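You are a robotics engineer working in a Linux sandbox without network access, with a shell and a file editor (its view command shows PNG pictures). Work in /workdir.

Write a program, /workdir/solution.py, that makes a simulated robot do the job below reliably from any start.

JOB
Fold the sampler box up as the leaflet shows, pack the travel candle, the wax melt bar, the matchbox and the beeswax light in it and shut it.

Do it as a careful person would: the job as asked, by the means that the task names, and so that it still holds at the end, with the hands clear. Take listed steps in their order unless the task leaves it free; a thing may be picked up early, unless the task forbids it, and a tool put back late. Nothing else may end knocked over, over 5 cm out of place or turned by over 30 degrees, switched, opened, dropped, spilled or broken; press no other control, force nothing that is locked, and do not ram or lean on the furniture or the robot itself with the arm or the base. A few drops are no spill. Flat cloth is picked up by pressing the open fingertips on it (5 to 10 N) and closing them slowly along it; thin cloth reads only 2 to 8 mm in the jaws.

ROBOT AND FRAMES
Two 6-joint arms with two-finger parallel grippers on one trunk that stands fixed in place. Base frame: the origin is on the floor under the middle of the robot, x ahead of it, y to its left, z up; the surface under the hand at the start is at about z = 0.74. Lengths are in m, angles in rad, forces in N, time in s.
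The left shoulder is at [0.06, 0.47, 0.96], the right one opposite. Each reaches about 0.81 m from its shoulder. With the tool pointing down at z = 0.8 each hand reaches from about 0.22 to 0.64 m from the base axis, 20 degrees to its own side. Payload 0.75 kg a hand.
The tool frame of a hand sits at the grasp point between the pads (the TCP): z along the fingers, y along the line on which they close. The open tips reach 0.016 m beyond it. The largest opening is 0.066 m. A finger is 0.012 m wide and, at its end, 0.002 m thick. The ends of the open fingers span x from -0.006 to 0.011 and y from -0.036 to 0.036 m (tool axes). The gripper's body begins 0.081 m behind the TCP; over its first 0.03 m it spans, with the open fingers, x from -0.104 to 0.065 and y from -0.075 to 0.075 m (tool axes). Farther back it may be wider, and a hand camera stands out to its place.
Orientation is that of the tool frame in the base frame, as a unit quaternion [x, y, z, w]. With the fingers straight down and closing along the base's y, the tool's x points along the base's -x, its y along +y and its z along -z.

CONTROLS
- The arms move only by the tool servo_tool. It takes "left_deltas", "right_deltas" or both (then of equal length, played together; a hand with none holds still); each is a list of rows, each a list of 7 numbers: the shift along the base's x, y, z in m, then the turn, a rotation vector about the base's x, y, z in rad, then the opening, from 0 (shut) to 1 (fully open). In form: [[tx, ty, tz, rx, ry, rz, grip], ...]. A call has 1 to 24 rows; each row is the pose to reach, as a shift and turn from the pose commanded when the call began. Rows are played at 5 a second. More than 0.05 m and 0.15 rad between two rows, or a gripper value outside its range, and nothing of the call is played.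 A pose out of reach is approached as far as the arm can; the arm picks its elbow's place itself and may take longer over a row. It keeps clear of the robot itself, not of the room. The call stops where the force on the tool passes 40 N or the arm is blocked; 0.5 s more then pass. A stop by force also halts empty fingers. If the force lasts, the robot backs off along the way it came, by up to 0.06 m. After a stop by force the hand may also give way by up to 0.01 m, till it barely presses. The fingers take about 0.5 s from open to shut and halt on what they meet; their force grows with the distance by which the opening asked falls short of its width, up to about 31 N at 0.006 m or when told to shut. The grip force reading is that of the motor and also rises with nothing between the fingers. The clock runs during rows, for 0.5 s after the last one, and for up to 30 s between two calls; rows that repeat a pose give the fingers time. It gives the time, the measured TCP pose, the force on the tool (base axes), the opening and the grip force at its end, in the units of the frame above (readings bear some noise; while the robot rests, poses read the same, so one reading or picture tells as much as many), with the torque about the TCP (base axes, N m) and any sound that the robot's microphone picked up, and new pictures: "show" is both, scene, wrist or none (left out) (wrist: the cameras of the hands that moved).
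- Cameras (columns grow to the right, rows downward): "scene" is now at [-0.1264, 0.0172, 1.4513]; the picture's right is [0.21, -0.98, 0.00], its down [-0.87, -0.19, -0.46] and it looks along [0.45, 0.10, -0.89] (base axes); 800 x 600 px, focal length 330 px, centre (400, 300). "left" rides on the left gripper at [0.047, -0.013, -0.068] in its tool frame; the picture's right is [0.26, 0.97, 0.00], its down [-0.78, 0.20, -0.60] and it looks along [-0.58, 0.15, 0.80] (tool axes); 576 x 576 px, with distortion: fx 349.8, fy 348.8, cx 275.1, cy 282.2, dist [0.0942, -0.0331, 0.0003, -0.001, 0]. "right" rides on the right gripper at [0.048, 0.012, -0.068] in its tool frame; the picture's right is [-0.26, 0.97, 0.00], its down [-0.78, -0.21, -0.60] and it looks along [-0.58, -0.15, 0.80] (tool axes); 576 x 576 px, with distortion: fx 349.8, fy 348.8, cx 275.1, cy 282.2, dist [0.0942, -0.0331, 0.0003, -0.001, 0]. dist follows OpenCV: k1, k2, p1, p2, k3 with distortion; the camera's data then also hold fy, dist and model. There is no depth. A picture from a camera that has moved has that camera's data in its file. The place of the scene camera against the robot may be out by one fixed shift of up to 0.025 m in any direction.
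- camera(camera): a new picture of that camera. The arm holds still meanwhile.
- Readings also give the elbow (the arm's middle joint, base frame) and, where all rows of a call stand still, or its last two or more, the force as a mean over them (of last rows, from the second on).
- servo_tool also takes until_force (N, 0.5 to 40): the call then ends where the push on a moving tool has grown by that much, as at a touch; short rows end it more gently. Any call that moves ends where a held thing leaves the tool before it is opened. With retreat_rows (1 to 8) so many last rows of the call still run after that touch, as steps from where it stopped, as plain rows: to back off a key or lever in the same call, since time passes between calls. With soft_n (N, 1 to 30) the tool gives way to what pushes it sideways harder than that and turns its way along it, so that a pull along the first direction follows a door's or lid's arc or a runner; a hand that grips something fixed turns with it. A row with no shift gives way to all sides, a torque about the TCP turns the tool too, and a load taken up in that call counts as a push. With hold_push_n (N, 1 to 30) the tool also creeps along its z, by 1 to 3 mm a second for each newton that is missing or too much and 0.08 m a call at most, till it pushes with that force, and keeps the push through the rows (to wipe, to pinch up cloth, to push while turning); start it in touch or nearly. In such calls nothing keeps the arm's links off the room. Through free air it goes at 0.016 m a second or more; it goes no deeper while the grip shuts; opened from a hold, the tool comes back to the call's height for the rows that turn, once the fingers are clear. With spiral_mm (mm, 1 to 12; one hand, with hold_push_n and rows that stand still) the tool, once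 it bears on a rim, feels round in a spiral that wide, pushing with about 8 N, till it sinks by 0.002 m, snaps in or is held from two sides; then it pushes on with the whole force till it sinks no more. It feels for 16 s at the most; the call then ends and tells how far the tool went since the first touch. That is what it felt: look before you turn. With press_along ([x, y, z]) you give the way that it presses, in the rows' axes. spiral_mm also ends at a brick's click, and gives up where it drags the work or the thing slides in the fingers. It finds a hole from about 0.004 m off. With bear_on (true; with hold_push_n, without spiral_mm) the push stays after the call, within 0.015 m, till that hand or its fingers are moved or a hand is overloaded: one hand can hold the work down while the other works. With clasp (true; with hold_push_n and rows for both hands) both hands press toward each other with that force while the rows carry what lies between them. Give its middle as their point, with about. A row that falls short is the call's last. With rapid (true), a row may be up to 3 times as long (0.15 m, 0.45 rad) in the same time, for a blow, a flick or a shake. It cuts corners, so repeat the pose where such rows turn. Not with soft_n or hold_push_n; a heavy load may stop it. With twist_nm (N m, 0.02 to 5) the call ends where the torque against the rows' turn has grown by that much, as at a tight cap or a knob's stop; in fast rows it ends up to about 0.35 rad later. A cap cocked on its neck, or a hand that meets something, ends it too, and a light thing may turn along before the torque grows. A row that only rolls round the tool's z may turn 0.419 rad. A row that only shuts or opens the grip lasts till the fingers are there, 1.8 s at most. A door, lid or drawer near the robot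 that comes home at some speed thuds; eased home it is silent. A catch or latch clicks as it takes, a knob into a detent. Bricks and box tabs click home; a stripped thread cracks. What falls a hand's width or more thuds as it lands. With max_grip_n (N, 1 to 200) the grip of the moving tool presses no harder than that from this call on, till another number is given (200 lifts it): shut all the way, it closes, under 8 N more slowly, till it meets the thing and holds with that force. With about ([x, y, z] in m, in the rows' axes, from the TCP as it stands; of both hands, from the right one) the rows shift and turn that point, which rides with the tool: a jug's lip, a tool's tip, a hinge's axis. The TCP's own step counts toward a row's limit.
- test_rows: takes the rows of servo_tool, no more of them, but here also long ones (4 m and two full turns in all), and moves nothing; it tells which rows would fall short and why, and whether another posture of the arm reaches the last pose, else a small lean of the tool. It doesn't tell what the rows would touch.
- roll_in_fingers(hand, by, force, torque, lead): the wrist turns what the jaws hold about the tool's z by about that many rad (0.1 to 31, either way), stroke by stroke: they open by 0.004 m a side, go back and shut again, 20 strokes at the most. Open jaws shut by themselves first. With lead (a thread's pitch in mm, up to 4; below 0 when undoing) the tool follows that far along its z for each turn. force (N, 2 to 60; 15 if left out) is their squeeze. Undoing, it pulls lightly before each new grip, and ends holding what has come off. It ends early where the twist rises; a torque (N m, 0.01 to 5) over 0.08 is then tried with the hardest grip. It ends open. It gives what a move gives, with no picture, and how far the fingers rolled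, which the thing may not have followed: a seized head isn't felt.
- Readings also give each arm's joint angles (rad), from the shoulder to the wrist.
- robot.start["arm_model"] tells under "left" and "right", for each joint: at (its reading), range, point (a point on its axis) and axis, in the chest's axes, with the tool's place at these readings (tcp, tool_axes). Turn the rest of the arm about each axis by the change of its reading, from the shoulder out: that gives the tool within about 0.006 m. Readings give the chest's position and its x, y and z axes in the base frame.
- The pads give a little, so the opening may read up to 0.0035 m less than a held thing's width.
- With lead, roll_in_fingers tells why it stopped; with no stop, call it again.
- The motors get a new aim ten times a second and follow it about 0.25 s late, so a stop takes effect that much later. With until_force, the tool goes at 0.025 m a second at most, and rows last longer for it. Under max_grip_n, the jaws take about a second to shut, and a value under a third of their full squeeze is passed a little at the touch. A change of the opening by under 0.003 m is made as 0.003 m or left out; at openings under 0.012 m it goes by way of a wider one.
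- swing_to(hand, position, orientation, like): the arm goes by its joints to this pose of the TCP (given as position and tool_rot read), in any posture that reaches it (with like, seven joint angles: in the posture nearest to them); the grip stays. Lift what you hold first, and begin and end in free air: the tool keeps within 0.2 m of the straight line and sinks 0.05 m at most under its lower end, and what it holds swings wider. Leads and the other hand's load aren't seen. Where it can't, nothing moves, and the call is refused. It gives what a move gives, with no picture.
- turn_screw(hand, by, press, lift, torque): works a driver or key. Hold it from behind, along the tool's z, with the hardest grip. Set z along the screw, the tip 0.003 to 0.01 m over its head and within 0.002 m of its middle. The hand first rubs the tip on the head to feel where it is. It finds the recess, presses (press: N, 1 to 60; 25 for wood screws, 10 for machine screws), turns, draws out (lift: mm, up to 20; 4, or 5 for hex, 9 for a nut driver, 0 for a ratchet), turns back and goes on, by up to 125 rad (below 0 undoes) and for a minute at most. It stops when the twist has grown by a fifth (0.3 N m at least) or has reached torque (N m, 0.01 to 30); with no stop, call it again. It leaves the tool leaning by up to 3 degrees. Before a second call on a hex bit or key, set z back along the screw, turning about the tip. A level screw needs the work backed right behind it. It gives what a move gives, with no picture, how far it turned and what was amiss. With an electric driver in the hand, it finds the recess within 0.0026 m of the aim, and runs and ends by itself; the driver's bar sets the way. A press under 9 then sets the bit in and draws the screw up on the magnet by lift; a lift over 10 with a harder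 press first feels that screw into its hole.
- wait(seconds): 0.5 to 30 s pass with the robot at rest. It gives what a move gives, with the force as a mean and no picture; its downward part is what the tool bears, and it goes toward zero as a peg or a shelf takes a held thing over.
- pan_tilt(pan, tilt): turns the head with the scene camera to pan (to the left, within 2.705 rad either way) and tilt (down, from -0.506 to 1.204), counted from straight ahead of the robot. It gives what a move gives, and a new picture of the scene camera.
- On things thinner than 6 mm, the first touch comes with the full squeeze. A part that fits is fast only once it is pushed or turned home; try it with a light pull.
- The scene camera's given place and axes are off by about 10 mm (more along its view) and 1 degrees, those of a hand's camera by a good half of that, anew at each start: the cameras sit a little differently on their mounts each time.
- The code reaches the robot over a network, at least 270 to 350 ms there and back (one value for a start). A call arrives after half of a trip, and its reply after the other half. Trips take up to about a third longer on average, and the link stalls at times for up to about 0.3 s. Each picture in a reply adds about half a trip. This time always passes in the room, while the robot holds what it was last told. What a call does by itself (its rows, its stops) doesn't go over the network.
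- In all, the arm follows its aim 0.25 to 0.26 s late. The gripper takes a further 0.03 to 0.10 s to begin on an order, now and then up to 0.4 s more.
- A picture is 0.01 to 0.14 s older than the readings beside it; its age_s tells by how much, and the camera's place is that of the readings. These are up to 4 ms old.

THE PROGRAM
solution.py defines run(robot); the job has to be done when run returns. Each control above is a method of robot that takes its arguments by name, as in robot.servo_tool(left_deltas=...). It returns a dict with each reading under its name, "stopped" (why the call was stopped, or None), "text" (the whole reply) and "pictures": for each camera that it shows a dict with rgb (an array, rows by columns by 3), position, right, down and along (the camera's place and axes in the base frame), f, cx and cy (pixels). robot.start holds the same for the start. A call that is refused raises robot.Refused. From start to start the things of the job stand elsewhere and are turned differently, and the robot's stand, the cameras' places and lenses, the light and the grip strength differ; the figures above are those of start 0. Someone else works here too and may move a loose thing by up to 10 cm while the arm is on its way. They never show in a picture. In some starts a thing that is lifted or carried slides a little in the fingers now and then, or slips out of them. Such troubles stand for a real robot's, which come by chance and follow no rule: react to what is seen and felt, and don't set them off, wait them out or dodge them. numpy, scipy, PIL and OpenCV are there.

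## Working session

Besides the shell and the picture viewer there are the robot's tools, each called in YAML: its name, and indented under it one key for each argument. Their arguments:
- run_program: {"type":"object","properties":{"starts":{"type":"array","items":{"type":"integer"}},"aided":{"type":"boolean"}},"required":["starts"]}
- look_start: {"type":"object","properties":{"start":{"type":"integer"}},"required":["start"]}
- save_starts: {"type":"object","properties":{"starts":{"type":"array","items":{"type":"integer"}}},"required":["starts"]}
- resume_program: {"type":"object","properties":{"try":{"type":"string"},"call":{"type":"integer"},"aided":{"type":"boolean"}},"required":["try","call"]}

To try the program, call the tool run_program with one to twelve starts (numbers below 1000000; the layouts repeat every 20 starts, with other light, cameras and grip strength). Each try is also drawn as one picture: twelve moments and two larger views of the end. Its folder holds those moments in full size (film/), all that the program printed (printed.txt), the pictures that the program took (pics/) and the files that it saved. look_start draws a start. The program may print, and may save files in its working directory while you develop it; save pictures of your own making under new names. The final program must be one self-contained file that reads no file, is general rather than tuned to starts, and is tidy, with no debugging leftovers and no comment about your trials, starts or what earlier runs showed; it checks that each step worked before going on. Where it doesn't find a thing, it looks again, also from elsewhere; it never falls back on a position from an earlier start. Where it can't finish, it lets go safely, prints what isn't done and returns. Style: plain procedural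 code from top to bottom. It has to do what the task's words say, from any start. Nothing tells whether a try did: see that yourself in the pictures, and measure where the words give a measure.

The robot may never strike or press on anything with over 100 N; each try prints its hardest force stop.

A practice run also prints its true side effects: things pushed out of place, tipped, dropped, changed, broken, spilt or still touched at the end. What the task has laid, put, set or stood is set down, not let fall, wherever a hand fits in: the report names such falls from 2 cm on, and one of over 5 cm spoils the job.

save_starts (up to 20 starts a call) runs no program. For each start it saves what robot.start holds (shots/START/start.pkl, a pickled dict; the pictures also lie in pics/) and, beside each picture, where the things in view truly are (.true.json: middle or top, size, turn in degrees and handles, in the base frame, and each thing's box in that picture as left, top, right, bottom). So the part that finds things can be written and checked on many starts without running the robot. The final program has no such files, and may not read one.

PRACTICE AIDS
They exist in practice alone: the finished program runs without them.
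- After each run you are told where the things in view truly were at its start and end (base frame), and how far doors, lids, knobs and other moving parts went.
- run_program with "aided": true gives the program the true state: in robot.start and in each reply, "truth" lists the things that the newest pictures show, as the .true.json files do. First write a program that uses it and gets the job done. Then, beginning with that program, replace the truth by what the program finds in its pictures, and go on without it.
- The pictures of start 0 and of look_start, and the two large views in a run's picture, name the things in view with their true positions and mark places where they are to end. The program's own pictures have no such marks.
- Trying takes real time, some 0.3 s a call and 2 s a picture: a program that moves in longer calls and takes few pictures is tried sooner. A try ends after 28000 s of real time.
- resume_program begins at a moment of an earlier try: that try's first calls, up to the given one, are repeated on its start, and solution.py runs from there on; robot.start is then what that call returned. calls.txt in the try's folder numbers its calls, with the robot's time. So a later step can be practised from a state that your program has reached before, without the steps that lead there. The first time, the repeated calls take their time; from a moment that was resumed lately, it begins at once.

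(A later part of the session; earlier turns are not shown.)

resume_program:
  try: "083_start2"
  call: 561
  aided: true

```text
start 2: the program ran to its end; ended at 1407 s after 82 calls; force stops 0; side effects: sampler flap is still touched; picture: runs/085_start2/film.png
truly, at the start (base frame, m): sampler box middle [0.409, 0.002, 0.741], turned -174.0 degrees; travel candle middle [0.472, -0.392, 0.75], turned -117.0 degrees; sampler box inside top [0.409, 0.0, 0.743], turned -174.0 degrees; wax melt bar middle [0.298, -0.356, 0.749], turned -61.0 degrees; matchbox middle [0.671, -0.171, 0.748], turned 128.0 degrees; beeswax light middle [0.515, 0.232, 0.749], turned 166.0 degrees; sampler box right side middle [0.299, -0.009, 0.741], turned to 0.0 degrees (shut 90.0, open 0.0); sampler box front wall middle [0.398, 0.108, 0.741], turned to -0.0 degrees (shut 90.0, open 0.0); sampler box right front ear middle [0.288, 0.098, 0.741], turned to -0.0 degrees (shut 90.0, open 0.0); sampler box right lid wing middle [0.33, -0.218, 0.741], turned to 0.0 degrees (shut 90.0, open 0.0); sampler box wall top middle [0.396, 0.135, 0.741], turned to -0.0 degrees (shut 90.0, open 0.0); sampler box lid middle [0.43, -0.204, 0.741], turned to 0.0 degrees (shut 90.0, open 0.0); sampler box inner wall middle [0.393, 0.163, 0.741], turned to 0.0 degrees (shut 90.0, open 0.0); sampler box right back ear middle [0.31, -0.114, 0.741], turned to 0.0 degrees (shut 90.0, open 0.0); sampler box back wall middle [0.42, -0.104, 0.741], turned to -0.0 degrees (shut 90.0, open 0.0); sampler box lid flap middle [0.44, -0.3, 0.741], turned to 0.0 degrees (shut 90.0, open 0.0)
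truly, at the end (base frame, m): sampler box middle [0.388, 0.193, 0.741], turned 180.0 degrees; travel candle middle [0.472, -0.392, 0.75], turned -117.0 degrees; sampler box inside top [0.388, 0.191, 0.743], turned 180.0 degrees; wax melt bar middle [0.361, -0.439, 0.749], turned -84.0 degrees; matchbox middle [0.671, -0.171, 0.748], turned 128.0 degrees; beeswax light middle [0.419, 0.42, 0.749], turned 166.0 degrees; sampler box lid flap middle [0.386, -0.076, 0.838], turned to 64.1 degrees (shut 90.0, open 0.0); sampler box lid middle [0.387, -0.006, 0.787], turned to 8.0 degrees (shut 90.0, open 0.0); sampler box right lid wing middle [0.307, -0.001, 0.805], turned to 96.1 degrees (shut 90.0, open 0.0); sampler box wall top middle [0.389, 0.271, 0.791], turned to 86.9 degrees (shut 90.0, open 0.0); sampler box left lid wing middle [0.469, -0.002, 0.805], turned to 89.0 degrees (shut 90.0, open 0.0); sampler box left back ear middle [0.447, 0.113, 0.766], turned to 87.5 degrees (shut 90.0, open 0.0); sampler box left side middle [0.475, 0.192, 0.766], turned to 90.7 degrees (shut 90.0, open 0.0); sampler box right side middle [0.302, 0.193, 0.766], turned to 89.4 degrees (shut 90.0, open 0.0); sampler box right back ear middle [0.328, 0.11, 0.766], turned to 80.5 degrees (shut 90.0, open 0.0); sampler box inner wall middle [0.389, 0.267, 0.767], turned to 92.3 degrees (shut 90.0, open 0.0)
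truly, parts that move: sampler box right side turns from 90 (shut) to 0 (open) degrees: 0 at the start, 0 to 90.5 on the way, 89.4 at the end; sampler box front wall turns from 90 (shut) to 0 (open) degrees: -0 at the start, -0 to 89.5 on the way, 89.4 at the end; sampler box right front ear turns from 90 (shut) to 0 (open) degrees: -0 at the start, -0 to 89.6 on the way, 89.6 at the end; sampler box right lid wing turns from 90 (shut) to 0 (open) degrees: 0 at the start, 0 to 165.1 on the way, 96.1 at the end; sampler box wall top turns from 90 (shut) to 0 (open) degrees: -0 at the start, -0 to 87.6 on the way, 86.9 at the end; sampler box lid turns from 90 (shut) to 0 (open) degrees: 0 at the start, -0.1 to 21.3 on the way, 8 at the end; sampler box inner wall turns from 90 (shut) to 0 (open) degrees: 0 at the start, 0 to 92.9 on the way, 92.3 at the end; sampler box right back ear turns from 90 (shut) to 0 (open) degrees: 0 at the start, 0 to 86.7 on the way, 80.5 at the end
#564 look l 0.85 r=(1 0 0) d=(-1 -4 1)  T:front=89 top=87 inner=92 flap=65 side+=90 fear+=90 bear+=80 side-=91 fear-=90 bear-=85 box=(405 139 1 -180) 
#575 look l 0.84 r=(0 0 0) d=(1 -6 -0)  T:wing+=96 wing-=89 box=(388 3 1 180) 
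#578 look r 0.89 r=(-0 0 -0) d=(0 6 -3) back=1/-0 lid=-1/0  
#581 look l 0.80 r=(0 -0 0) d=(-3 -5 -2)   
#590 look r 0.90 r=(0 0 -1) d=(2 1 1) flap=66/65 T: box=(387 7 1 -180) 
#604 look r 0.80 r=(-0 -0 1) d=(1 -2 -3) back=19/18 lid=9/10 T:bear+=83 
#604 saved b
#606 look l 0.88 r=(-0 0 0) d=(-1 -2 -3)  T:bear-=88 
#616 lower_lid r tip=(2 179 138) miss=(2 -1 -1) F=(0 0 -4) w=0 T:back=32 lid=16 box=(386 1 15 179) tilt=10
#618 lower_lid r tip=(3 94 172) miss=(2 1 -0) F=(5 4 1) w=0 T:back=28 lid=13 box=(385 2 53 178) tilt=41
#620 lower_lid r tip=(2 26 159) miss=(1 -0 -1) F=(5 6 0) w=0 T:back=26 box=(387 57 60 180) tilt=47
#622 lower_lid r tip=(2 -8 113) miss=(0 1 0) F=(4 6 0) w=0 T: box=(387 68 68 180) tilt=56
#625 lower_lid r tip=(3 -19 79) miss=(2 -0 0) F=(4 6 2) w=0 T: box=(387 75 71 180) tilt=62
#628 lower_lid r tip=(3 3 128) miss=(3 2 -1) F=(-4 -6 -2) w=0 T: box=(387 64 65 180) tilt=53
#630 lower_lid r tip=(3 7 134) miss=(3 1 -2) F=(-6 -6 -3) w=0 T: box=(387 63 64 180) tilt=51
#632 lowered T:back=14 lid=8 box=(387 188 3 -180) tilt=2
#632 saved c
#635 tuck_flap r tip=(17 89 29) miss=(-3 -2 1) F=(5 5 2) w=40 T:bear+=81 box=(387 188 0 -180)
#637 tuck_flap r tip=(17 81 28) miss=(-3 -3 1) F=(5 3 2) w=40 T:back=16 box=(388 192 0 179)
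#639 look l 0.39 FAILED r=(0 0 -2) d=(-0 -10 7) lid=56/8 flap=94/64[14]  
#639 find_box 0.17 (394 -21 -193) 
#639 look l 0.34 FAILED r=(0 0 -0) d=(5 10 -1) lid=61/8 flap=114/64[19]  
#641 look l 0.43 FAILED r=(0 0 -1) d=(2 -17 5) lid=50/8 flap=111/64  
#641 find_box 0.19 (396 -39 -177) 
#641 look l 0.40 FAILED r=(0 0 -1) d=(5 -4 -5) lid=59/8 flap=116/64  
#643 look l 0.44 FAILED r=(0 1 -1) d=(3 -19 4) lid=55/8 flap=87/64[19]  
#643 find_box 0.09 (365 101 -199) 
#643 look l 0.33 FAILED r=(0 -0 -0) d=(5 -3 -3) lid=61/8 flap=74/64[6]  
ERR Failed('the box is not seen') ['run:9', 'tuck_flap:1633', 'watch:887']
#643 saved z
```

```bash
cd /workdir; wc -l dev/main.py; sed -n 1,520p dev/main.py
```

```text
1700 dev/main.py
import re
from itertools import product

import numpy as np
import cv2
from scipy.ndimage import map_coordinates
from scipy.optimize import least_squares
from scipy.spatial.transform import Rotation

HANDS = ("left", "right")
TABLE = 0.74
OPENING = 0.0659
DOWN = np.diag([-1.0, 1.0, -1.0])
UP = np.array([0.0, 0.0, 1.0])
JOINTS = [0, 1, 3, 4, 5, 6]
STIFFNESS = np.array([80.0, 220.0, 220.0, 15.0, 80.0, 12.0])
S = {}


class Failed(Exception):
    """A step could not be done."""


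# ---------------------------------------------------------------- geometry

def unit(v):
    v = np.asarray(v, float)
    return v / np.linalg.norm(v, axis=-1, keepdims=True)


def mm(*values):
    return np.array(values) / 1000


def rot(vector):
    return cv2.Rodrigues(np.asarray(vector, float))[0]


def rotvec(R):
    return Rotation.from_matrix(R).as_rotvec()


def turn(axis, degrees):
    return rot(unit(axis) * np.radians(degrees))


def wrap(angle, period=2 * np.pi):
    return (angle + period / 2) % period - period / 2


def tool(along, x_hint):
    """Tool orientation with the fingers pointing along a direction."""
    z = unit(along)
    x = unit(np.asarray(x_hint, float) - z * (z @ x_hint))
    return np.c_[x, np.cross(z, x), z]


# ---------------------------------------------------------------- arms

def shoulder(hand):
    return S["arm"][hand]["point"][0]


def forward(hand, q):
    """Tool position and axes, joint points and joint axes for six joint angles."""
    m = S["arm"][hand]
    R, t, points, axes = np.eye(3), np.zeros(3), [], []
    for point, axis, angle in zip(m["point"], m["axis"], q - m["at"]):
        points.append(R @ point + t)
        axes.append(R @ axis)
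        step = rot(axis * angle)
        t = t + R @ (point - step @ point)
        R = R @ step
    return R @ m["tcp"] + t, R @ m["axes"], np.array(points), np.array(axes)


def inverse(hand, q, p, R):
    """Joint angles near q for a tool pose, and how far they fall short."""
    low, high = S["arm"][hand]["range"].T
    for _ in range(40):
        p1, R1, points, axes = forward(hand, q)
        error = np.r_[p - p1, 0.2 * cv2.Rodrigues(R @ R1.T)[0].ravel()]
        if np.linalg.norm(error) < 5e-5:
            break
        jac = np.vstack([np.cross(axes, p1 - points).T, 0.2 * axes.T])
        step = jac.T @ np.linalg.solve(jac @ jac.T + 1e-5 * np.eye(6), error)
        q = np.clip(q + step * min(1.0, 0.25 / (np.abs(step).max() + 1e-12)), low, high)
    return q, np.linalg.norm(error)


def joint_lead(hand, q, side):
    """How far each joint's command has to lead it against friction and sag."""
    p, _, points, axes = forward(hand, q)
    lever = 0.4 * (points[1] + points[2]) + 0.35 * (points[2] + points[4]) + 0.45 * (points[4] + p) - 2.4 * points[1]
    load = 9.81 * axes[1] @ np.cross(UP, lever)
    lead = side * np.array([0.003, 0.0085 + 0.0016 * abs(load), 0.009, 0.0032, 0.0055, 0.0033])
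    lead[1] -= 0.0034 * load
    return lead


def joints(hand):
    """Measured joint angles, refined by the finer pose reading."""
    q = np.array(S["reply"][hand + "_joint angles"])[JOINTS]
    R = Rotation.from_quat(S["reply"][hand + "_tool_rot"]).as_matrix()
    return inverse(hand, q, np.array(S["reply"][hand + "_position"]), R)[0]


def true_pose(hand, q):
    p, R = forward(hand, q)[:2]
    return p + S["shift"][hand], S["twist"][hand] @ R


def pose(hand):
    """Where the tool is."""
    return true_pose(hand, joints(hand))


def goal(hand):
    """Where the tool was last sent."""
    return true_pose(hand, S["goal"][hand])


def solve(hand, q, p, R):
    return inverse(hand, q, p - S["shift"][hand], S["twist"][hand].T @ R)


def pushing(hand, where, force, torque=np.zeros(3)):
    """Where to send the tool so that, held up at a pose, its fingertips push with a force and a torque."""
    q = solve(hand, S["goal"][hand], *where[:2])[0]
    p, R, points, axes = forward(hand, q)
    return true_pose(hand, q + (np.cross(axes, p + 0.016 * R[:, 2] - points) @ force + axes @ torque) / STIFFNESS) + where[2:]


def call(name, **arguments):
    S["reply"] = {**S["reply"], **getattr(S["robot"], name)(**arguments)}
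    S["clicks"] += S["reply"]["text"].count("click")
    return S["reply"]


def begin(robot):
    start = robot.start
    S.update(robot=robot, reply=start, clicks=0, arm={}, shift={}, twist={}, goal={}, command={}, side={}, grip={},
             mount={}, given={}, holding={}, load=None, table={}, scene=np.zeros(6), items={}, angles={}, box=np.zeros(3))
    chest = np.array(start["chest position"])
    for hand in HANDS:
        m = start["arm_model"][hand]
        S["arm"][hand] = dict(point=np.array(m["point"])[JOINTS] + chest, axis=unit(np.array(m["axis"])[JOINTS]),
                              at=np.array(m["at"])[JOINTS], range=np.array(m["range"])[JOINTS] + [0.04, -0.04],
                              tcp=np.array(m["tcp"]) + chest, axes=Rotation.from_matrix(np.array(m["tool_axes"]).T).as_matrix())
        S["shift"][hand], S["twist"][hand] = np.zeros(3), np.eye(3)
        S["grip"][hand] = min(1.0, start[hand + "_width"] / OPENING)
        anchor(hand, np.zeros(6))
        picture, (p, R) = start["pictures"][hand], pose(hand)
        S["given"][hand] = ((picture["position"] - p) @ R, R.T @ camera_axes(picture))


def camera_axes(picture):
    return Rotation.from_matrix(np.c_[picture["right"], picture["down"], picture["along"]]).as_matrix()


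def anchor(hand, side):
    """Take the measured posture as the one that the present command stands for."""
    S["side"][hand] = side
    S["goal"][hand] = q = joints(hand)
    S["command"][hand] = q + joint_lead(hand, q, side)


def between(a, b, step=0.03):
    """Poses on the straight way from a to b, without a."""
    shift, vector = b[0] - a[0], rotvec(b[1] @ a[1].T)
    n = int(max(np.linalg.norm(shift) / step, np.linalg.norm(vector) / min(0.12, 8 * step))) + 1
    return [(a[0] + shift * k / n, rot(vector * k / n) @ a[1]) for k in range(1, n + 1)]


def plan(hand, path):
    """Joint commands for a path, each joint led by its friction in the way that it is about to go."""
    q = held = S["goal"][hand]
    side, grip, steps = S["side"][hand], S["grip"][hand], []
    for point in path:
        target, short = solve(hand, q, point[0], point[1])
        if short > 0.002:
            raise Failed(f"the {hand} hand cannot reach {np.round(point[0], 3)}")
        moving = ((np.abs(target - held) > 0.0012) | ((target - held) * side > 0)) & (hand not in S["holding"])
        side, held = np.where(moving, np.sign(target - held), side), np.where(moving, target, held)
        if not steps:
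            steps.append((q + joint_lead(hand, q, side), q, side, grip))
        q, grip = target, point[2] if len(point) > 2 else grip
        steps.append((q + joint_lead(hand, q, side), q, side, grip))
    return steps


def bridge(last, aims):
    """Rows, short enough for the controls, that lead from one set of joint commands to the next."""
    n = 1
    for hand, aim in aims.items():
        (p0, R0), (p1, R1) = forward(hand, last[hand][0])[:2], forward(hand, aim[0])[:2]
        n = max(n, 1 + int(max(np.linalg.norm(p1 - p0) / 0.046, np.linalg.norm(rotvec(R1 @ R0.T)) / 0.138,
                               np.abs(aim[0] - last[hand][0]).max() / 0.25)))
    return [{hand: (*[a + (b - a) * k for a, b in zip(last[hand][:2], aim)], *aim[2:]) for hand, aim in aims.items()}
            for k in np.arange(1, n + 1) / n]


def schedule(paths):
    """Rows in which the hands pass the points of their paths together."""
    plans = {hand: plan(hand, path) for hand, path in paths.items()}
    last, rows = {hand: (S["command"][hand], S["goal"][hand]) for hand in plans}, []
    for index in range(max(len(steps) for steps in plans.values())):
        aims = {hand: steps[min(index, len(steps) - 1)] for hand, steps in plans.items()}
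        rows, last = rows + bridge(last, aims), aims
    return rows


def drive(paths, touch=False, **options):
    """Play a path for one hand or both; with touch the arms may be left pressing on something.

    Card that slides from between the fingers does not end a path with touch; any other stop is a failure."""
    rows = schedule(paths)
    while rows:
        part, arguments = rows[:24], dict(options)
        for hand in paths:
            p0, R0 = forward(hand, S["command"][hand])[:2]
            deltas = arguments[hand + "_deltas"] = []
            for row in part:
                S["command"][hand], S["goal"][hand], S["side"][hand], S["grip"][hand] = row[hand]
                p, R = forward(hand, S["command"][hand])[:2]
                deltas.append([float(v) for v in (*(p - p0), *rotvec(R @ R0.T), S["grip"][hand])])
        stopped = call("servo_tool", **arguments)["stopped"]
        if not stopped:
            rows = rows[24:]
            continue
        for hand in HANDS:
            anchor(hand, np.zeros(6))
        row = re.search(r"row (\d+).*held thing", stopped)
        if not (touch and row):
            raise Failed(f"the move was stopped: {stopped}")
        rows = rows[min(int(row[1]), len(part)) - 1:]
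        rows = bridge({hand: (S["command"][hand], S["goal"][hand]) for hand in paths}, rows[0]) + rows[1:]
    if not touch:
        for hand in paths:
            anchor(hand, S["side"][hand])


def settle(hand, where, within=0.001):
    """Move through free air and correct what the arm missed."""
    for _ in range(4):
        drive({hand: between(goal(hand), where)})
        if np.linalg.norm(pose(hand)[0] - where[0]) < within:
            break


def shut_fingers(hand, force):
    drive({hand: [goal(hand) + (0,)] * 5}, touch=True, max_grip_n=force)


# ---------------------------------------------------------------- cameras

def project(view, points):
    """Pixels of points, for a view with its position p and axes R."""
    local = (np.asarray(points, float) - view["p"]) @ view["R"]
    depth = np.maximum(local[..., 2], 1e-3)
    x, y = local[..., 0] / depth, local[..., 1] / depth
    k1, k2, p1, p2, k3 = view["dist"]
    r2 = np.minimum(x * x + y * y, 1.8)
    gain = 1 + r2 * (k1 + r2 * (k2 + r2 * k3))
    x, y = x * gain + 2 * p1 * x * y + p2 * (r2 + 2 * x * x), y * gain + p1 * (r2 + 2 * y * y) + 2 * p2 * x * y
    return np.stack([x, y], -1) * view["focal"] + view["centre"]


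def make_view(picture):
    rgb = cv2.GaussianBlur(picture["rgb"].astype(np.float32), (0, 0), 0.7)
    return dict(rgb=picture["rgb"], light=np.log(rgb.mean(2) + 12), grey=rgb.mean(2),
                p=np.array(picture["position"], float), R=camera_axes(picture),
                focal=np.array([picture["f"], picture.get("fy", picture["f"])]), centre=np.array([picture["cx"], picture["cy"]]),
                dist=np.array(picture.get("dist", np.zeros(5)), float))


def sample(image, pixels, outside=0.0):
    return map_coordinates(image, [pixels[..., 1], pixels[..., 0]], order=1, cval=outside)


def normals(view, points, along, outward):
    """Pixels of edge points and the edges' outward normals in the picture."""
    pixels = project(view, points)
    tangent = project(view, points + 5e-4 * along) - pixels
    normal = unit(np.c_[tangent[:, 1], -tangent[:, 0]] + 1e-9)
    away = project(view, points + 5e-4 * outward) - pixels
    return pixels, normal * np.where((normal * away).sum(1) < 0, -1.0, 1.0)[:, None]


def peak(score, offsets, reach):
    """Offset and height of each row's best peak, nearer ones preferred."""
    rows = np.arange(len(score))
    best = np.clip((score * np.exp(-(offsets / (1.3 * reach)) ** 2)).argmax(1), 2, len(offsets) - 3)
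    height = score[rows, best]
    weight = np.stack([np.maximum(score[rows, best + k] - 0.5 * height, 0) for k in range(-2, 3)], 1) + 1e-9
    return offsets[best] + 0.5 * (weight @ np.arange(-2, 3)) / weight.sum(1), height


def finger_outline(width):
    """Points, directions and outward hints along the silhouette of both fingertips, in tool axes."""
    rows = []
    for sign in (1, -1):
        y = width * 500
        for a, b, n in (([7.9, y + 2.1, 16], [13.2, y + 11.95, -9], 14), ([7.9, y, 16], [-2, y, 16], 7),
                        ([-2, y, 16], [-10.3, y + 2.1, -9], 14)):
            a, b = np.array(a) * [1, sign, 1], np.array(b) * [1, sign, 1]
            for point in np.linspace(a, b, n + 2)[1:-1]:
                rows.append(np.r_[point / 1000, unit(b - a), unit(point - [3, sign * (y + 3), 4])])
    rows = np.array(rows)
    return rows[:, :3], rows[:, 3:6], rows[:, 6:]


def fit_mount(view, width):
    """The camera's place on the hand, from the fingertips in its picture (view in tool axes)."""
    points, along, outward = finger_outline(width)

    def moved(x):
        return dict(view, p=view["p"] + x[3:], R=rot(x[:3]) @ view["R"])

    def contrast(pixels, normal, gap):
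        inner, outer = sample(view["light"], pixels - gap * normal), sample(view["light"], pixels + gap * normal)
        return np.clip(outer - inner, -0.2, 0.6) * (inner < np.log(110))

    grid = np.stack(np.meshgrid(*[np.arange(-0.018, 0.0181, 0.0012)] * 3), -1).reshape(-1, 3)
    pixels, normal = normals(view, points, along, outward)
    votes = contrast(project(view, points[None, ::2] - grid[:, None]), normal[::2], 4).sum(1)
    x = np.r_[0, 0, 0, grid[votes.argmax()]]
    for reach in (6, 4, 3, 2):
        pixels, normal = normals(moved(x), points, along, outward)
        offsets = np.arange(-reach - 1, reach + 1.1, 0.5)
        line = pixels[:, None] + normal[:, None] * offsets[:, None]
        offset, height = peak(sample(view["grey"], line + normal[:, None]) - sample(view["grey"], line - normal[:, None]), offsets, reach)
        found, good = pixels + normal * offset[:, None], height > 8
        result = least_squares(lambda x: np.r_[((project(moved(x), points) - found) * normal).sum(1)[good], x[:3] / 0.015],
                               x, loss="soft_l1", f_scale=0.5, x_scale=0.01)
        x = result.x
    agree = (np.abs(result.fun[:-3]) < 0.7).sum() / len(points)
    return (moved(x)["p"], moved(x)["R"]), agree


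def block(near, far):
    """Points along the edges of a block between two rectangles, each given as x from, x to, y from, y to and z in mm."""
    ends = [[(x0, y0, z), (x1, y0, z), (x1, y1, z), (x0, y1, z)] for x0, x1, y0, y1, z in (near, far)]
    return np.linspace(*np.array(ends) / 1000, 10).reshape(-1, 3)


FINGER = [block((-2, 7.9, 0, 2.1, 16), (-26, 22, 5, 28, -50)), block((-24, 24, 4, 25, -44), (-30, 30, 4, 25, -56)),
          block((-30, 30, 4, 25, -56), (-22, 22, 3, 24, -81))]
PALM = [block((-26, 26, -76, 76, -81), (-26, 26, -76, 76, -108)), block((-48, 28, -28, 28, -92), (-48, 28, -28, 28, -200)),
        block((26, 65, -24, 24, -76), (26, 65, -24, 24, -102)), block((-130, -48, -22, 22, -100), (-130, -48, -22, 22, -148))]


def arm_parts(hand, fingers_only=False):
    """Convex pieces that cover an arm, as points in the base frame."""
    q, half = joints(hand), S["reply"][hand + "_width"] / 2
    p, R = true_pose(hand, q)
    parts = [(points + [0, half, 0]) * [1, s, 1] for points in FINGER for s in (1, -1)]
    parts = [p + points @ R.T for points in parts + ([] if fingers_only else PALM)]
    shoulder, elbow, wrist = forward(hand, q)[2][[1, 2, 4]]
    cube = block((-40, 40, -40, 40, -40), (-40, 40, -40, 40, 40))
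    return parts + ([] if fingers_only else [np.vstack([cube + a, cube + b]) for a, b in ((shoulder, elbow), (elbow, wrist))])


def flatten(view, image, centre, half, step):
    """A picture as seen from above on the table's plane: rows go along x and columns along y."""
    ticks = np.arange(-half, half + 1) * step
    points = np.stack(np.meshgrid(centre[0] + ticks, centre[1] + ticks, [TABLE], indexing="ij"), -1)[:, :, 0]
    ahead = (points - view["p"]) @ view["R"][:, 2] > 0.6 * np.linalg.norm(points - view["p"], axis=-1)
    pixels = np.where(ahead[..., None], project(view, points), -9).astype(np.float32)
    return cv2.remap(image.astype(np.float32), pixels, None, cv2.INTER_LINEAR)


def mark_arms(view, camera):
    """Note where the robot covers the picture."""
    mask = np.zeros(view["grey"].shape, np.uint8)
    for hand in HANDS:
        for points in arm_parts(hand, hand == camera):
            depth = (points - view["p"]) @ view["R"][:, 2]
            if (depth > 0.006).sum() > 2:
                outline = cv2.convexHull(np.clip(project(view, points[depth > 0.006]), -9000, 9000).astype(np.int32))
                cv2.fillConvexPoly(mask, outline, 1)
                margin = 4 if hand == camera else 3 + 0.008 * view["focal"][0] / max(depth.mean(), 0.08)
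                cv2.polylines(mask, [outline], True, 1, int(2 * margin))
    view["arm"] = mask.astype(np.float32)


def add_tones(view, camera):
    """Note how much redder and bluer than the table each pixel is, and how much brighter than its surroundings."""
    level = np.log(cv2.GaussianBlur(view["rgb"].astype(np.float32), (0, 0), 0.9) + 8)
    red, blue, bright = level[..., 0] - level[..., 1], level[..., 2] - level[..., 1], level.mean(2)
    usable = (view["arm"] < 0.5) & (view["grey"] > 45)
    if camera not in S["table"]:
        flat = flatten(view, np.dstack([red, blue, usable]), (0.46, 0), 120, 0.004)[75:165]
        flat = flat[flat[..., 2] > 0.99]
        warmth = flat[:, 0] - flat[:, 1]
        S["table"][camera] = np.median(flat[warmth < np.percentile(warmth, 10) + 0.1, :2], 0)
    small = cv2.resize(np.dstack([bright * usable, usable]), None, fx=0.125, fy=0.125, interpolation=cv2.INTER_AREA)
    small = cv2.GaussianBlur(small, (0, 0), 0.005 * view["focal"][0] / (view["p"][2] - TABLE))
    around = cv2.resize(small[..., 0] / (small[..., 1] + 1e-4), bright.shape[::-1])
    view.update(red=red - S["table"][camera][0], blue=blue - S["table"][camera][1], bright=bright - around)
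    view["warm"] = view["red"] - view["blue"]


def likeness(view, name):
    """From 1 where a pixel has the colour of a thing to -1 where it has not, and 0 where the picture cannot tell."""
    red, blue, bright = view["red"], view["blue"], view["bright"]
    margin = {
        "box": np.minimum(red - blue - 0.25, -blue - 0.6 * red - 0.03) / 0.08,
        "table": np.minimum(0.075 - np.hypot(red, blue), 0.4 * (0.25 - np.abs(bright + 0.05))) / 0.02,
        "wax melt bar": np.minimum(red - 0.07, blue - 0.14) / 0.06,
        "matchbox": np.minimum(red + 0.5 * np.minimum(blue, 0) - 0.3, 0.12 - blue) / 0.08,
        "travel candle": np.minimum(bright - 0.15, 2 * (0.28 - np.abs(red - blue))) / 0.08,
        "beeswax light": (-blue - 0.43 - np.maximum(0, -0.3 * bright)) / 0.06,
    }[name]
    return np.clip(margin, -1, 1) * (view["arm"] < 0.5) * (view["grey"] > 28)


def corrected(view, x):
    """A view turned about its tool and shifted."""
    pivot, R = view.get("tcp", view["p"]), rot(x[:3])
    return dict(view, p=pivot + x[3:6] + R @ (view["p"] - pivot), R=R @ view["R"])


def hand_view(hand):
    """A picture of a hand's camera, placed by the calibrated mount and pose."""
    view = make_view(call("camera", camera=hand)["pictures"][hand])
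    given_p, given_R = S["given"][hand]
    if hand not in S["mount"]:
        mount, agree = fit_mount(dict(view, p=given_p, R=given_R), S["reply"][hand + "_width"])
        if agree < 0.8:
            raise Failed(f"the {hand} camera does not show the fingertips clearly")
        S["mount"][hand] = mount
    R = view["R"] @ given_R.T
    p, R = view["p"] - R @ given_p + S["shift"][hand], S["twist"][hand] @ R
    view.update(p=p + R @ S["mount"][hand][0], R=R @ S["mount"][hand][1], tcp=p)
    mark_arms(view, hand)
    add_tones(view, hand)
    return view


def scene_view():
    view = corrected(make_view(call("camera", camera="scene")["pictures"]["scene"]), S["scene"])
    mark_arms(view, "scene")
    add_tones(view, "scene")
    return view


# ---------------------------------------------------------------- the box

# The box frame lies on the table under the middle of the bottom: y points to the lid, z up.
CARD = 0.0028
SIDE_X, WALL_Y, EAR_Y, WALL_TOP, LID_Y, FLAP_Y, WING_X = 0.0864, 0.0815, 0.0782, 0.1308, 0.1306, 0.2835, 0.0821
SIDE_HEIGHT, WALL_WIDTH = 0.0496, 0.0068


def make_panels():
    """Each panel's parent, hinge point, hinge axis and outline in the flat blank (parents first)."""
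    def mirrored(half):
        return half + [(-x, y) for x, y in half[::-1]]

    panels = {
        "bottom": (None, (0, 0), (1, 0), mirrored([(86.4, -81.5), (86.4, 81.5)])),
        "front": ("bottom", (0, -81.5), (-1, 0), mirrored([(88.2, -130.8), (88.2, -85.5), (86.4, -81.5)])),
        "top": ("front", (0, -130.8), (-1, 0), mirrored([(86, -137.6), (88.2, -130.8)])),
        "inner": ("top", (0, -137.6), (-1, 0), mirrored([(30.1, -185.8), (32.1, -188.8), (63.3, -188.8), (65.3, -185.8),
                                                       (81.2, -185.8), (84.2, -137.6)])),
        "back": ("bottom", (0, 81.5), (1, 0), mirrored([(86.7, 81.5), (86.7, 130.6)])),
        "lid": ("back", (0, 130.6), (1, 0), mirrored([(82.1, 130.6), (82.1, 283.5)])),
        "flap": ("lid", (0, 283.5), (1, 0), mirrored([(77.8, 283.5), (65.7, 324.9)])),
    }
    for s in (1, -1):
        for name, parent, point, axis, outline in (
                ("side", "bottom", (86.4, 0), (0, -s), [(86.4, -78.2), (136, -78.2), (136, 78.2), (86.4, 78.2)]),
                ("front ear", ("side", s), (0, -78.2), (-1, 0), [(90.1, -139.4), (123.9, -139.4), (134.1, -119.4), (134.1, -78.2), (90.1, -78.2)]),
                ("back ear", ("side", s), (0, 78.2), (1, 0), [(90.1, 78.2), (134.1, 78.2), (134.1, 114.6), (124, 134.5), (90.1, 134.5)]),
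                ("wing", "lid", (82.1, 0), (0, -s), [(82.1, 136), (90, 138.2), (96, 141.9), (106.8, 152.7), (115.8, 166.9), (123.3, 182.2),
                                                     (123.3, 261.3), (82.1, 277.8)])):
            panels[name, s] = (parent, (s * point[0], point[1]), axis, [(s * x, y) for x, y in outline][::s])
    return {name: dict(parent=parent, point=np.r_[np.array(point) / 1000, CARD / 2], axis=np.r_[axis, 0.0], outline=np.array(outline) / 1000)
            for name, (parent, point, axis, outline) in panels.items()}


PANELS = make_panels()
NAMES = list(PANELS)


def make_edges():
    """Points along all panel edges: panel, the panel whose hinge the edge is (or -1), place, direction."""
    slots = [np.array([(s * 29.3, -78.2), (s * 29.3, -73.6), (s * 66.1, -73.6), (s * 66.1, -78.2)][::s]) / 1000 for s in (1, -1)]
    rows = []
    for index, name in enumerate(NAMES):
        hinges = [k for k, other in enumerate(NAMES) if k and (other == name or PANELS[other]["parent"] == name)]
        for outline in [PANELS[name]["outline"]] + (slots if name == "bottom" else []):
            for a, b in zip(outline, np.roll(outline, -1, 0)):
                n = max(1, int(np.linalg.norm(b - a) / 0.003))
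                for k in range(n):
                    point = a + (b - a) * (k + 0.5) / n
                    on = [h for h in hinges if abs(np.cross(PANELS[NAMES[h]]["axis"], np.r_[point, 0] - PANELS[NAMES[h]]["point"])[2]) < 2e-4]
                    rows.append((index, on[0] if on else -1, *point, CARD / 2, *unit(b - a), 0))
    rows = np.array(rows)
    return rows[:, 0].astype(int), rows[:, 1].astype(int), rows[:, 2:5], rows[:, 5:8]


EDGES = make_edges()


def box_frame():
    x, y, yaw = S["box"]
    return np.array([x, y, TABLE]), rot([0, 0, yaw])


def fold(angles):
    """Rotation and shift of every panel from the flat blank into the base frame."""
    origin, axes = box_frame()
    frames = {None: (axes, origin)}
    for name, panel in PANELS.items():
        R, t = frames[panel["parent"]]
        step = rot(panel["axis"] * np.radians(angles.get(name, 0.0)))
        frames[name] = (R @ step, t + R @ (panel["point"] - step @ panel["point"]))
    return np.array([frames[name][0] for name in NAMES]), np.array([frames[name][1] for name in NAMES])
```

```bash
cd /workdir; cat dev/tr.py; cat solution.py; ls runs | tail -5
```

```text
"""dev only: tracing wrappers round main.py"""
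import sys,os,glob,pickle,time,traceback
import main as M
from main import *
def short(n): return n if isinstance(n,str) else n[0].replace('front ','f').replace('back ','b')+('+' if n[1]>0 else '-')
TRUE={'front':'front wall','top':'wall top','inner':'inner wall','back':'back wall','lid':'lid','flap':'lid flap'}
for s,w in ((1,'right'),(-1,'left')):
    TRUE.update({('side',s):w+' side',('front ear',s):w+' front ear',('back ear',s):w+' back ear',('wing',s):w+' lid wing'})
D=dict(calls=0,shown={},loud=set(),quiet=False,t0=time.time(),save=True)
def fm(v,n=1): return '('+' '.join(f'{a:.{n}f}' for a in v)+')'
def truth(): return {x['name'].replace('sampler box ',''):x for x in S['reply'].get('truth',[])}
def true_angles(): t=truth(); return {k:t[v]['now'] for k,v in TRUE.items() if v in t}
def true_box(): t=truth().get('sampler box'); return t and np.r_[t['centre'][:2],np.radians(t['yaw'])]
def tstr():
    t=truth()
    if not t: return ''
    A=true_angles(); s=' '.join(f'{short(k)}={v:.0f}' for k,v in A.items() if abs(D['shown'].get(k,0)-v)>1.5); D['shown'].update({k:v for k,v in A.items() if abs(D['shown'].get(k,0)-v)>1.5})
    b=t.get('sampler box')
    if b:
        now=np.r_[np.array(b['centre'])*1000-[0,0,741],b['yaw']]
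        if np.abs(wrap(now-D.get('box',0),360)).max()>2 or b['tilt']: s+=f" box={fm(now,0)}"+(f" tilt={b['tilt']}" if b['tilt'] else ''); D['box']=now
    return s and 'T:'+s
def inbox(p): o,B=box_frame(); return fm((p-o)@B*1000,0)
def say(*a): print(f"#{D['calls']}",*a,flush=True)
def caller(k=2): f=sys._getframe(k); return f.f_code.co_name
O={k:getattr(M,k) for k in('call','read_box','fit_box','push','find_item','find_box','attempt','fit_mount','shut_fingers')}
def call(name,**a):
    r=O['call'](name,**a); D['calls']+=1
    for l in r['text'].split('\n'):
        if 'heard' in l: say(l[:60])
    if r.get('stopped') and name=='servo_tool': say('STOP',r['stopped'][:70])
    return r
def fit_box(view,*a): D['fit']=r=O['fit_box'](view,*a); return r
def draw(view,x,angles,tag):
    im=(255*(view['rgb'][:,:,::-1]/255.)**0.8).astype(np.uint8).copy()
    cv2.drawContours(im,cv2.findContours(view['arm'].astype(np.uint8),cv2.RETR_LIST,cv2.CHAIN_APPROX_NONE)[0],-1,(255,0,255),1)
    e=visible_edges(corrected(view,x),angles)
    for u,c in zip(e['pixel'],e['crease']): cv2.circle(im,tuple(u.round().astype(int)),1,(255,128,0) if c else (0,200,0),-1)
    cv2.imwrite(f"fit{tag}.jpg",im)
def read_box(hand,view,unknown=None,free=(),first=False):
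    box,A=S['box'].copy(),dict(S['angles']); t0=time.time(); ok=O['read_box'](hand,view,unknown,free,first); x,angles,counts=D['fit']; names=list(unknown or {})+list(free); TA=true_angles()
    if not D['quiet'] or not ok or names:
        say(f"look {hand[0]} {share_found(counts):.2f}"+('' if ok else ' FAILED'),f"r={fm(np.degrees(x[:3]),0)} d={fm(x[3:6]*1000,0)}",
          ' '.join(f"{short(k)}={angles.get(k,0):.0f}"+(f"/{TA[k]:.0f}" if k in TA else '')+(f"[{counts[family([k]),0].sum():.0f}]" if counts[family([k]),0].sum()<20 else '') for k in names),
          (D['shown'].update({k:TA[k] for k in names if k in TA}) or tstr()),f'{time.time()-t0:.0f}s'*(time.time()-t0>4))
    new=S['box']; S['box']=box; tag=f"{D['calls']:04d}{hand[0]}"; draw(view,x,angles,tag); S['box']=new
    keep={k:v for k,v in view.items() if k in('rgb','p','R','focal','centre','dist','tcp')}; keep['arm']=view['arm'].astype(np.uint8); keep['table']=S['table'].get(hand)
    os.makedirs('views',exist_ok=True); pickle.dump((keep,A,box,names,TA,true_box(),unknown),open(f"views/{tag}.pkl",'wb'))
    return ok
def rep(h,tag=''):
    r=S['reply']; p,R=pose(h)
    say(tag,h[0],f"tip={inbox(p+R@[0.003,0,0.016])} miss={fm((p-goal(h)[0])@box_frame()[1]*1000,0)} F={fm(np.array(r[h+'_contact_force'])@box_frame()[1],0)} w={r[h+'_width']*1000:.0f}",tstr())
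def push(hand,stroke,**o):
    who=caller()
    if who not in D['loud']: return O['push'](hand,stroke,**o)
    n=D.get('chunk',99)
    for k in range(0,len(stroke),n):
        O['push'](hand,stroke[k:k+n],**o); r=S['reply']; O['call']('camera',camera=D.get('camera',hand)); D['calls']+=1; rep(hand,who)
def find_item(view,name,guess,reach):
    p=O['find_item'](view,name,guess,reach); t=truth().get(name); e=''
    if t and p is not None: e='err '+fm((p[:2]-t['centre'][:2])*1000,0)+f" {np.degrees(wrap(p[2]-np.radians(t['yaw']),np.radians(ITEMS[name]['period']))):.0f}"
    if p is None or not D['quiet']: say('spy',name.split()[-1],p is not None and fm(p[:2]*1000,0),e)
    return p
def find_box(view,*a):
    p,s=O['find_box'](view,*a); say(f'find_box {s:.2f}',fm(p*[1000,1000,57.3],0),tstr()); return p,s
def fit_mount(*a):
    r=O['fit_mount'](*a); say(f'mount {r[1]:.2f}'); return r
def save(tag):
    pickle.dump((D['calls'],{k:v for k,v in S.items() if k not in('robot','reply')}),open(f"state_{tag}.pkl",'wb'))
def attempt(robot,step,*a):
    save(D['calls']); say('==',step.__name__,*a,f"t={S['reply']['time']:.0f} real={time.time()-D['t0']:.0f}"); return O['attempt'](robot,step,*a)
for k in O: setattr(M,k,globals().get(k) if k!='shut_fingers' else O[k])
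def resume(robot,run,tag):
    S.update(robot=robot,reply=robot.start,clicks=0,load=None,table={},scene=np.zeros(6),items={},near=1); st=pickle.load(open(glob.glob(f'/workdir/runs/{run}*')[0]+f'/state_{tag}.pkl','rb'))
    if isinstance(st,dict): st=(st['calls'],{k:v for k,v in st.items() if k not in('table',)})
    D['calls']=st[0]; S.update(st[1]); return roles()
def peek(tag='',cam='scene'): call('camera',camera=cam); say(tag,tstr())
def sync(): call('camera',camera='scene'); S['angles'].update(true_angles())
def mark(tag): save(tag); say('saved',tag)
def steps(robot,first,last=99):
    for _,*st in M.STEPS[first:last]:
        if not attempt(robot,*st): return False
    return True
def guarded(fn):
    def run(robot):
        try: fn(robot)
        except Exception as e: print('ERR',repr(e),[f'{t.name}:{t.lineno}' for t in traceback.extract_tb(e.__traceback__)][1:7])
        mark('z')
    return run
import sys; sys.path.insert(0,'/workdir/dev')
from tr import *
@guarded
def run(robot):
    f,b,n=resume(robot,'083','a'); sync()
    M.raise_lid(); mark('b')
    D.update(loud={'lower_lid','tuck_flap','press_lid'},chunk=7,camera='scene')
    M.lower_lid(); peek('lowered'); mark('c'); D.update(chunk=3,camera='left')
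    M.tuck_flap(); peek('tucked'); mark('d')
    M.press_lid(); peek('pressed')
081_start2
082_start2
083_start2
084_start2
085_start2
```

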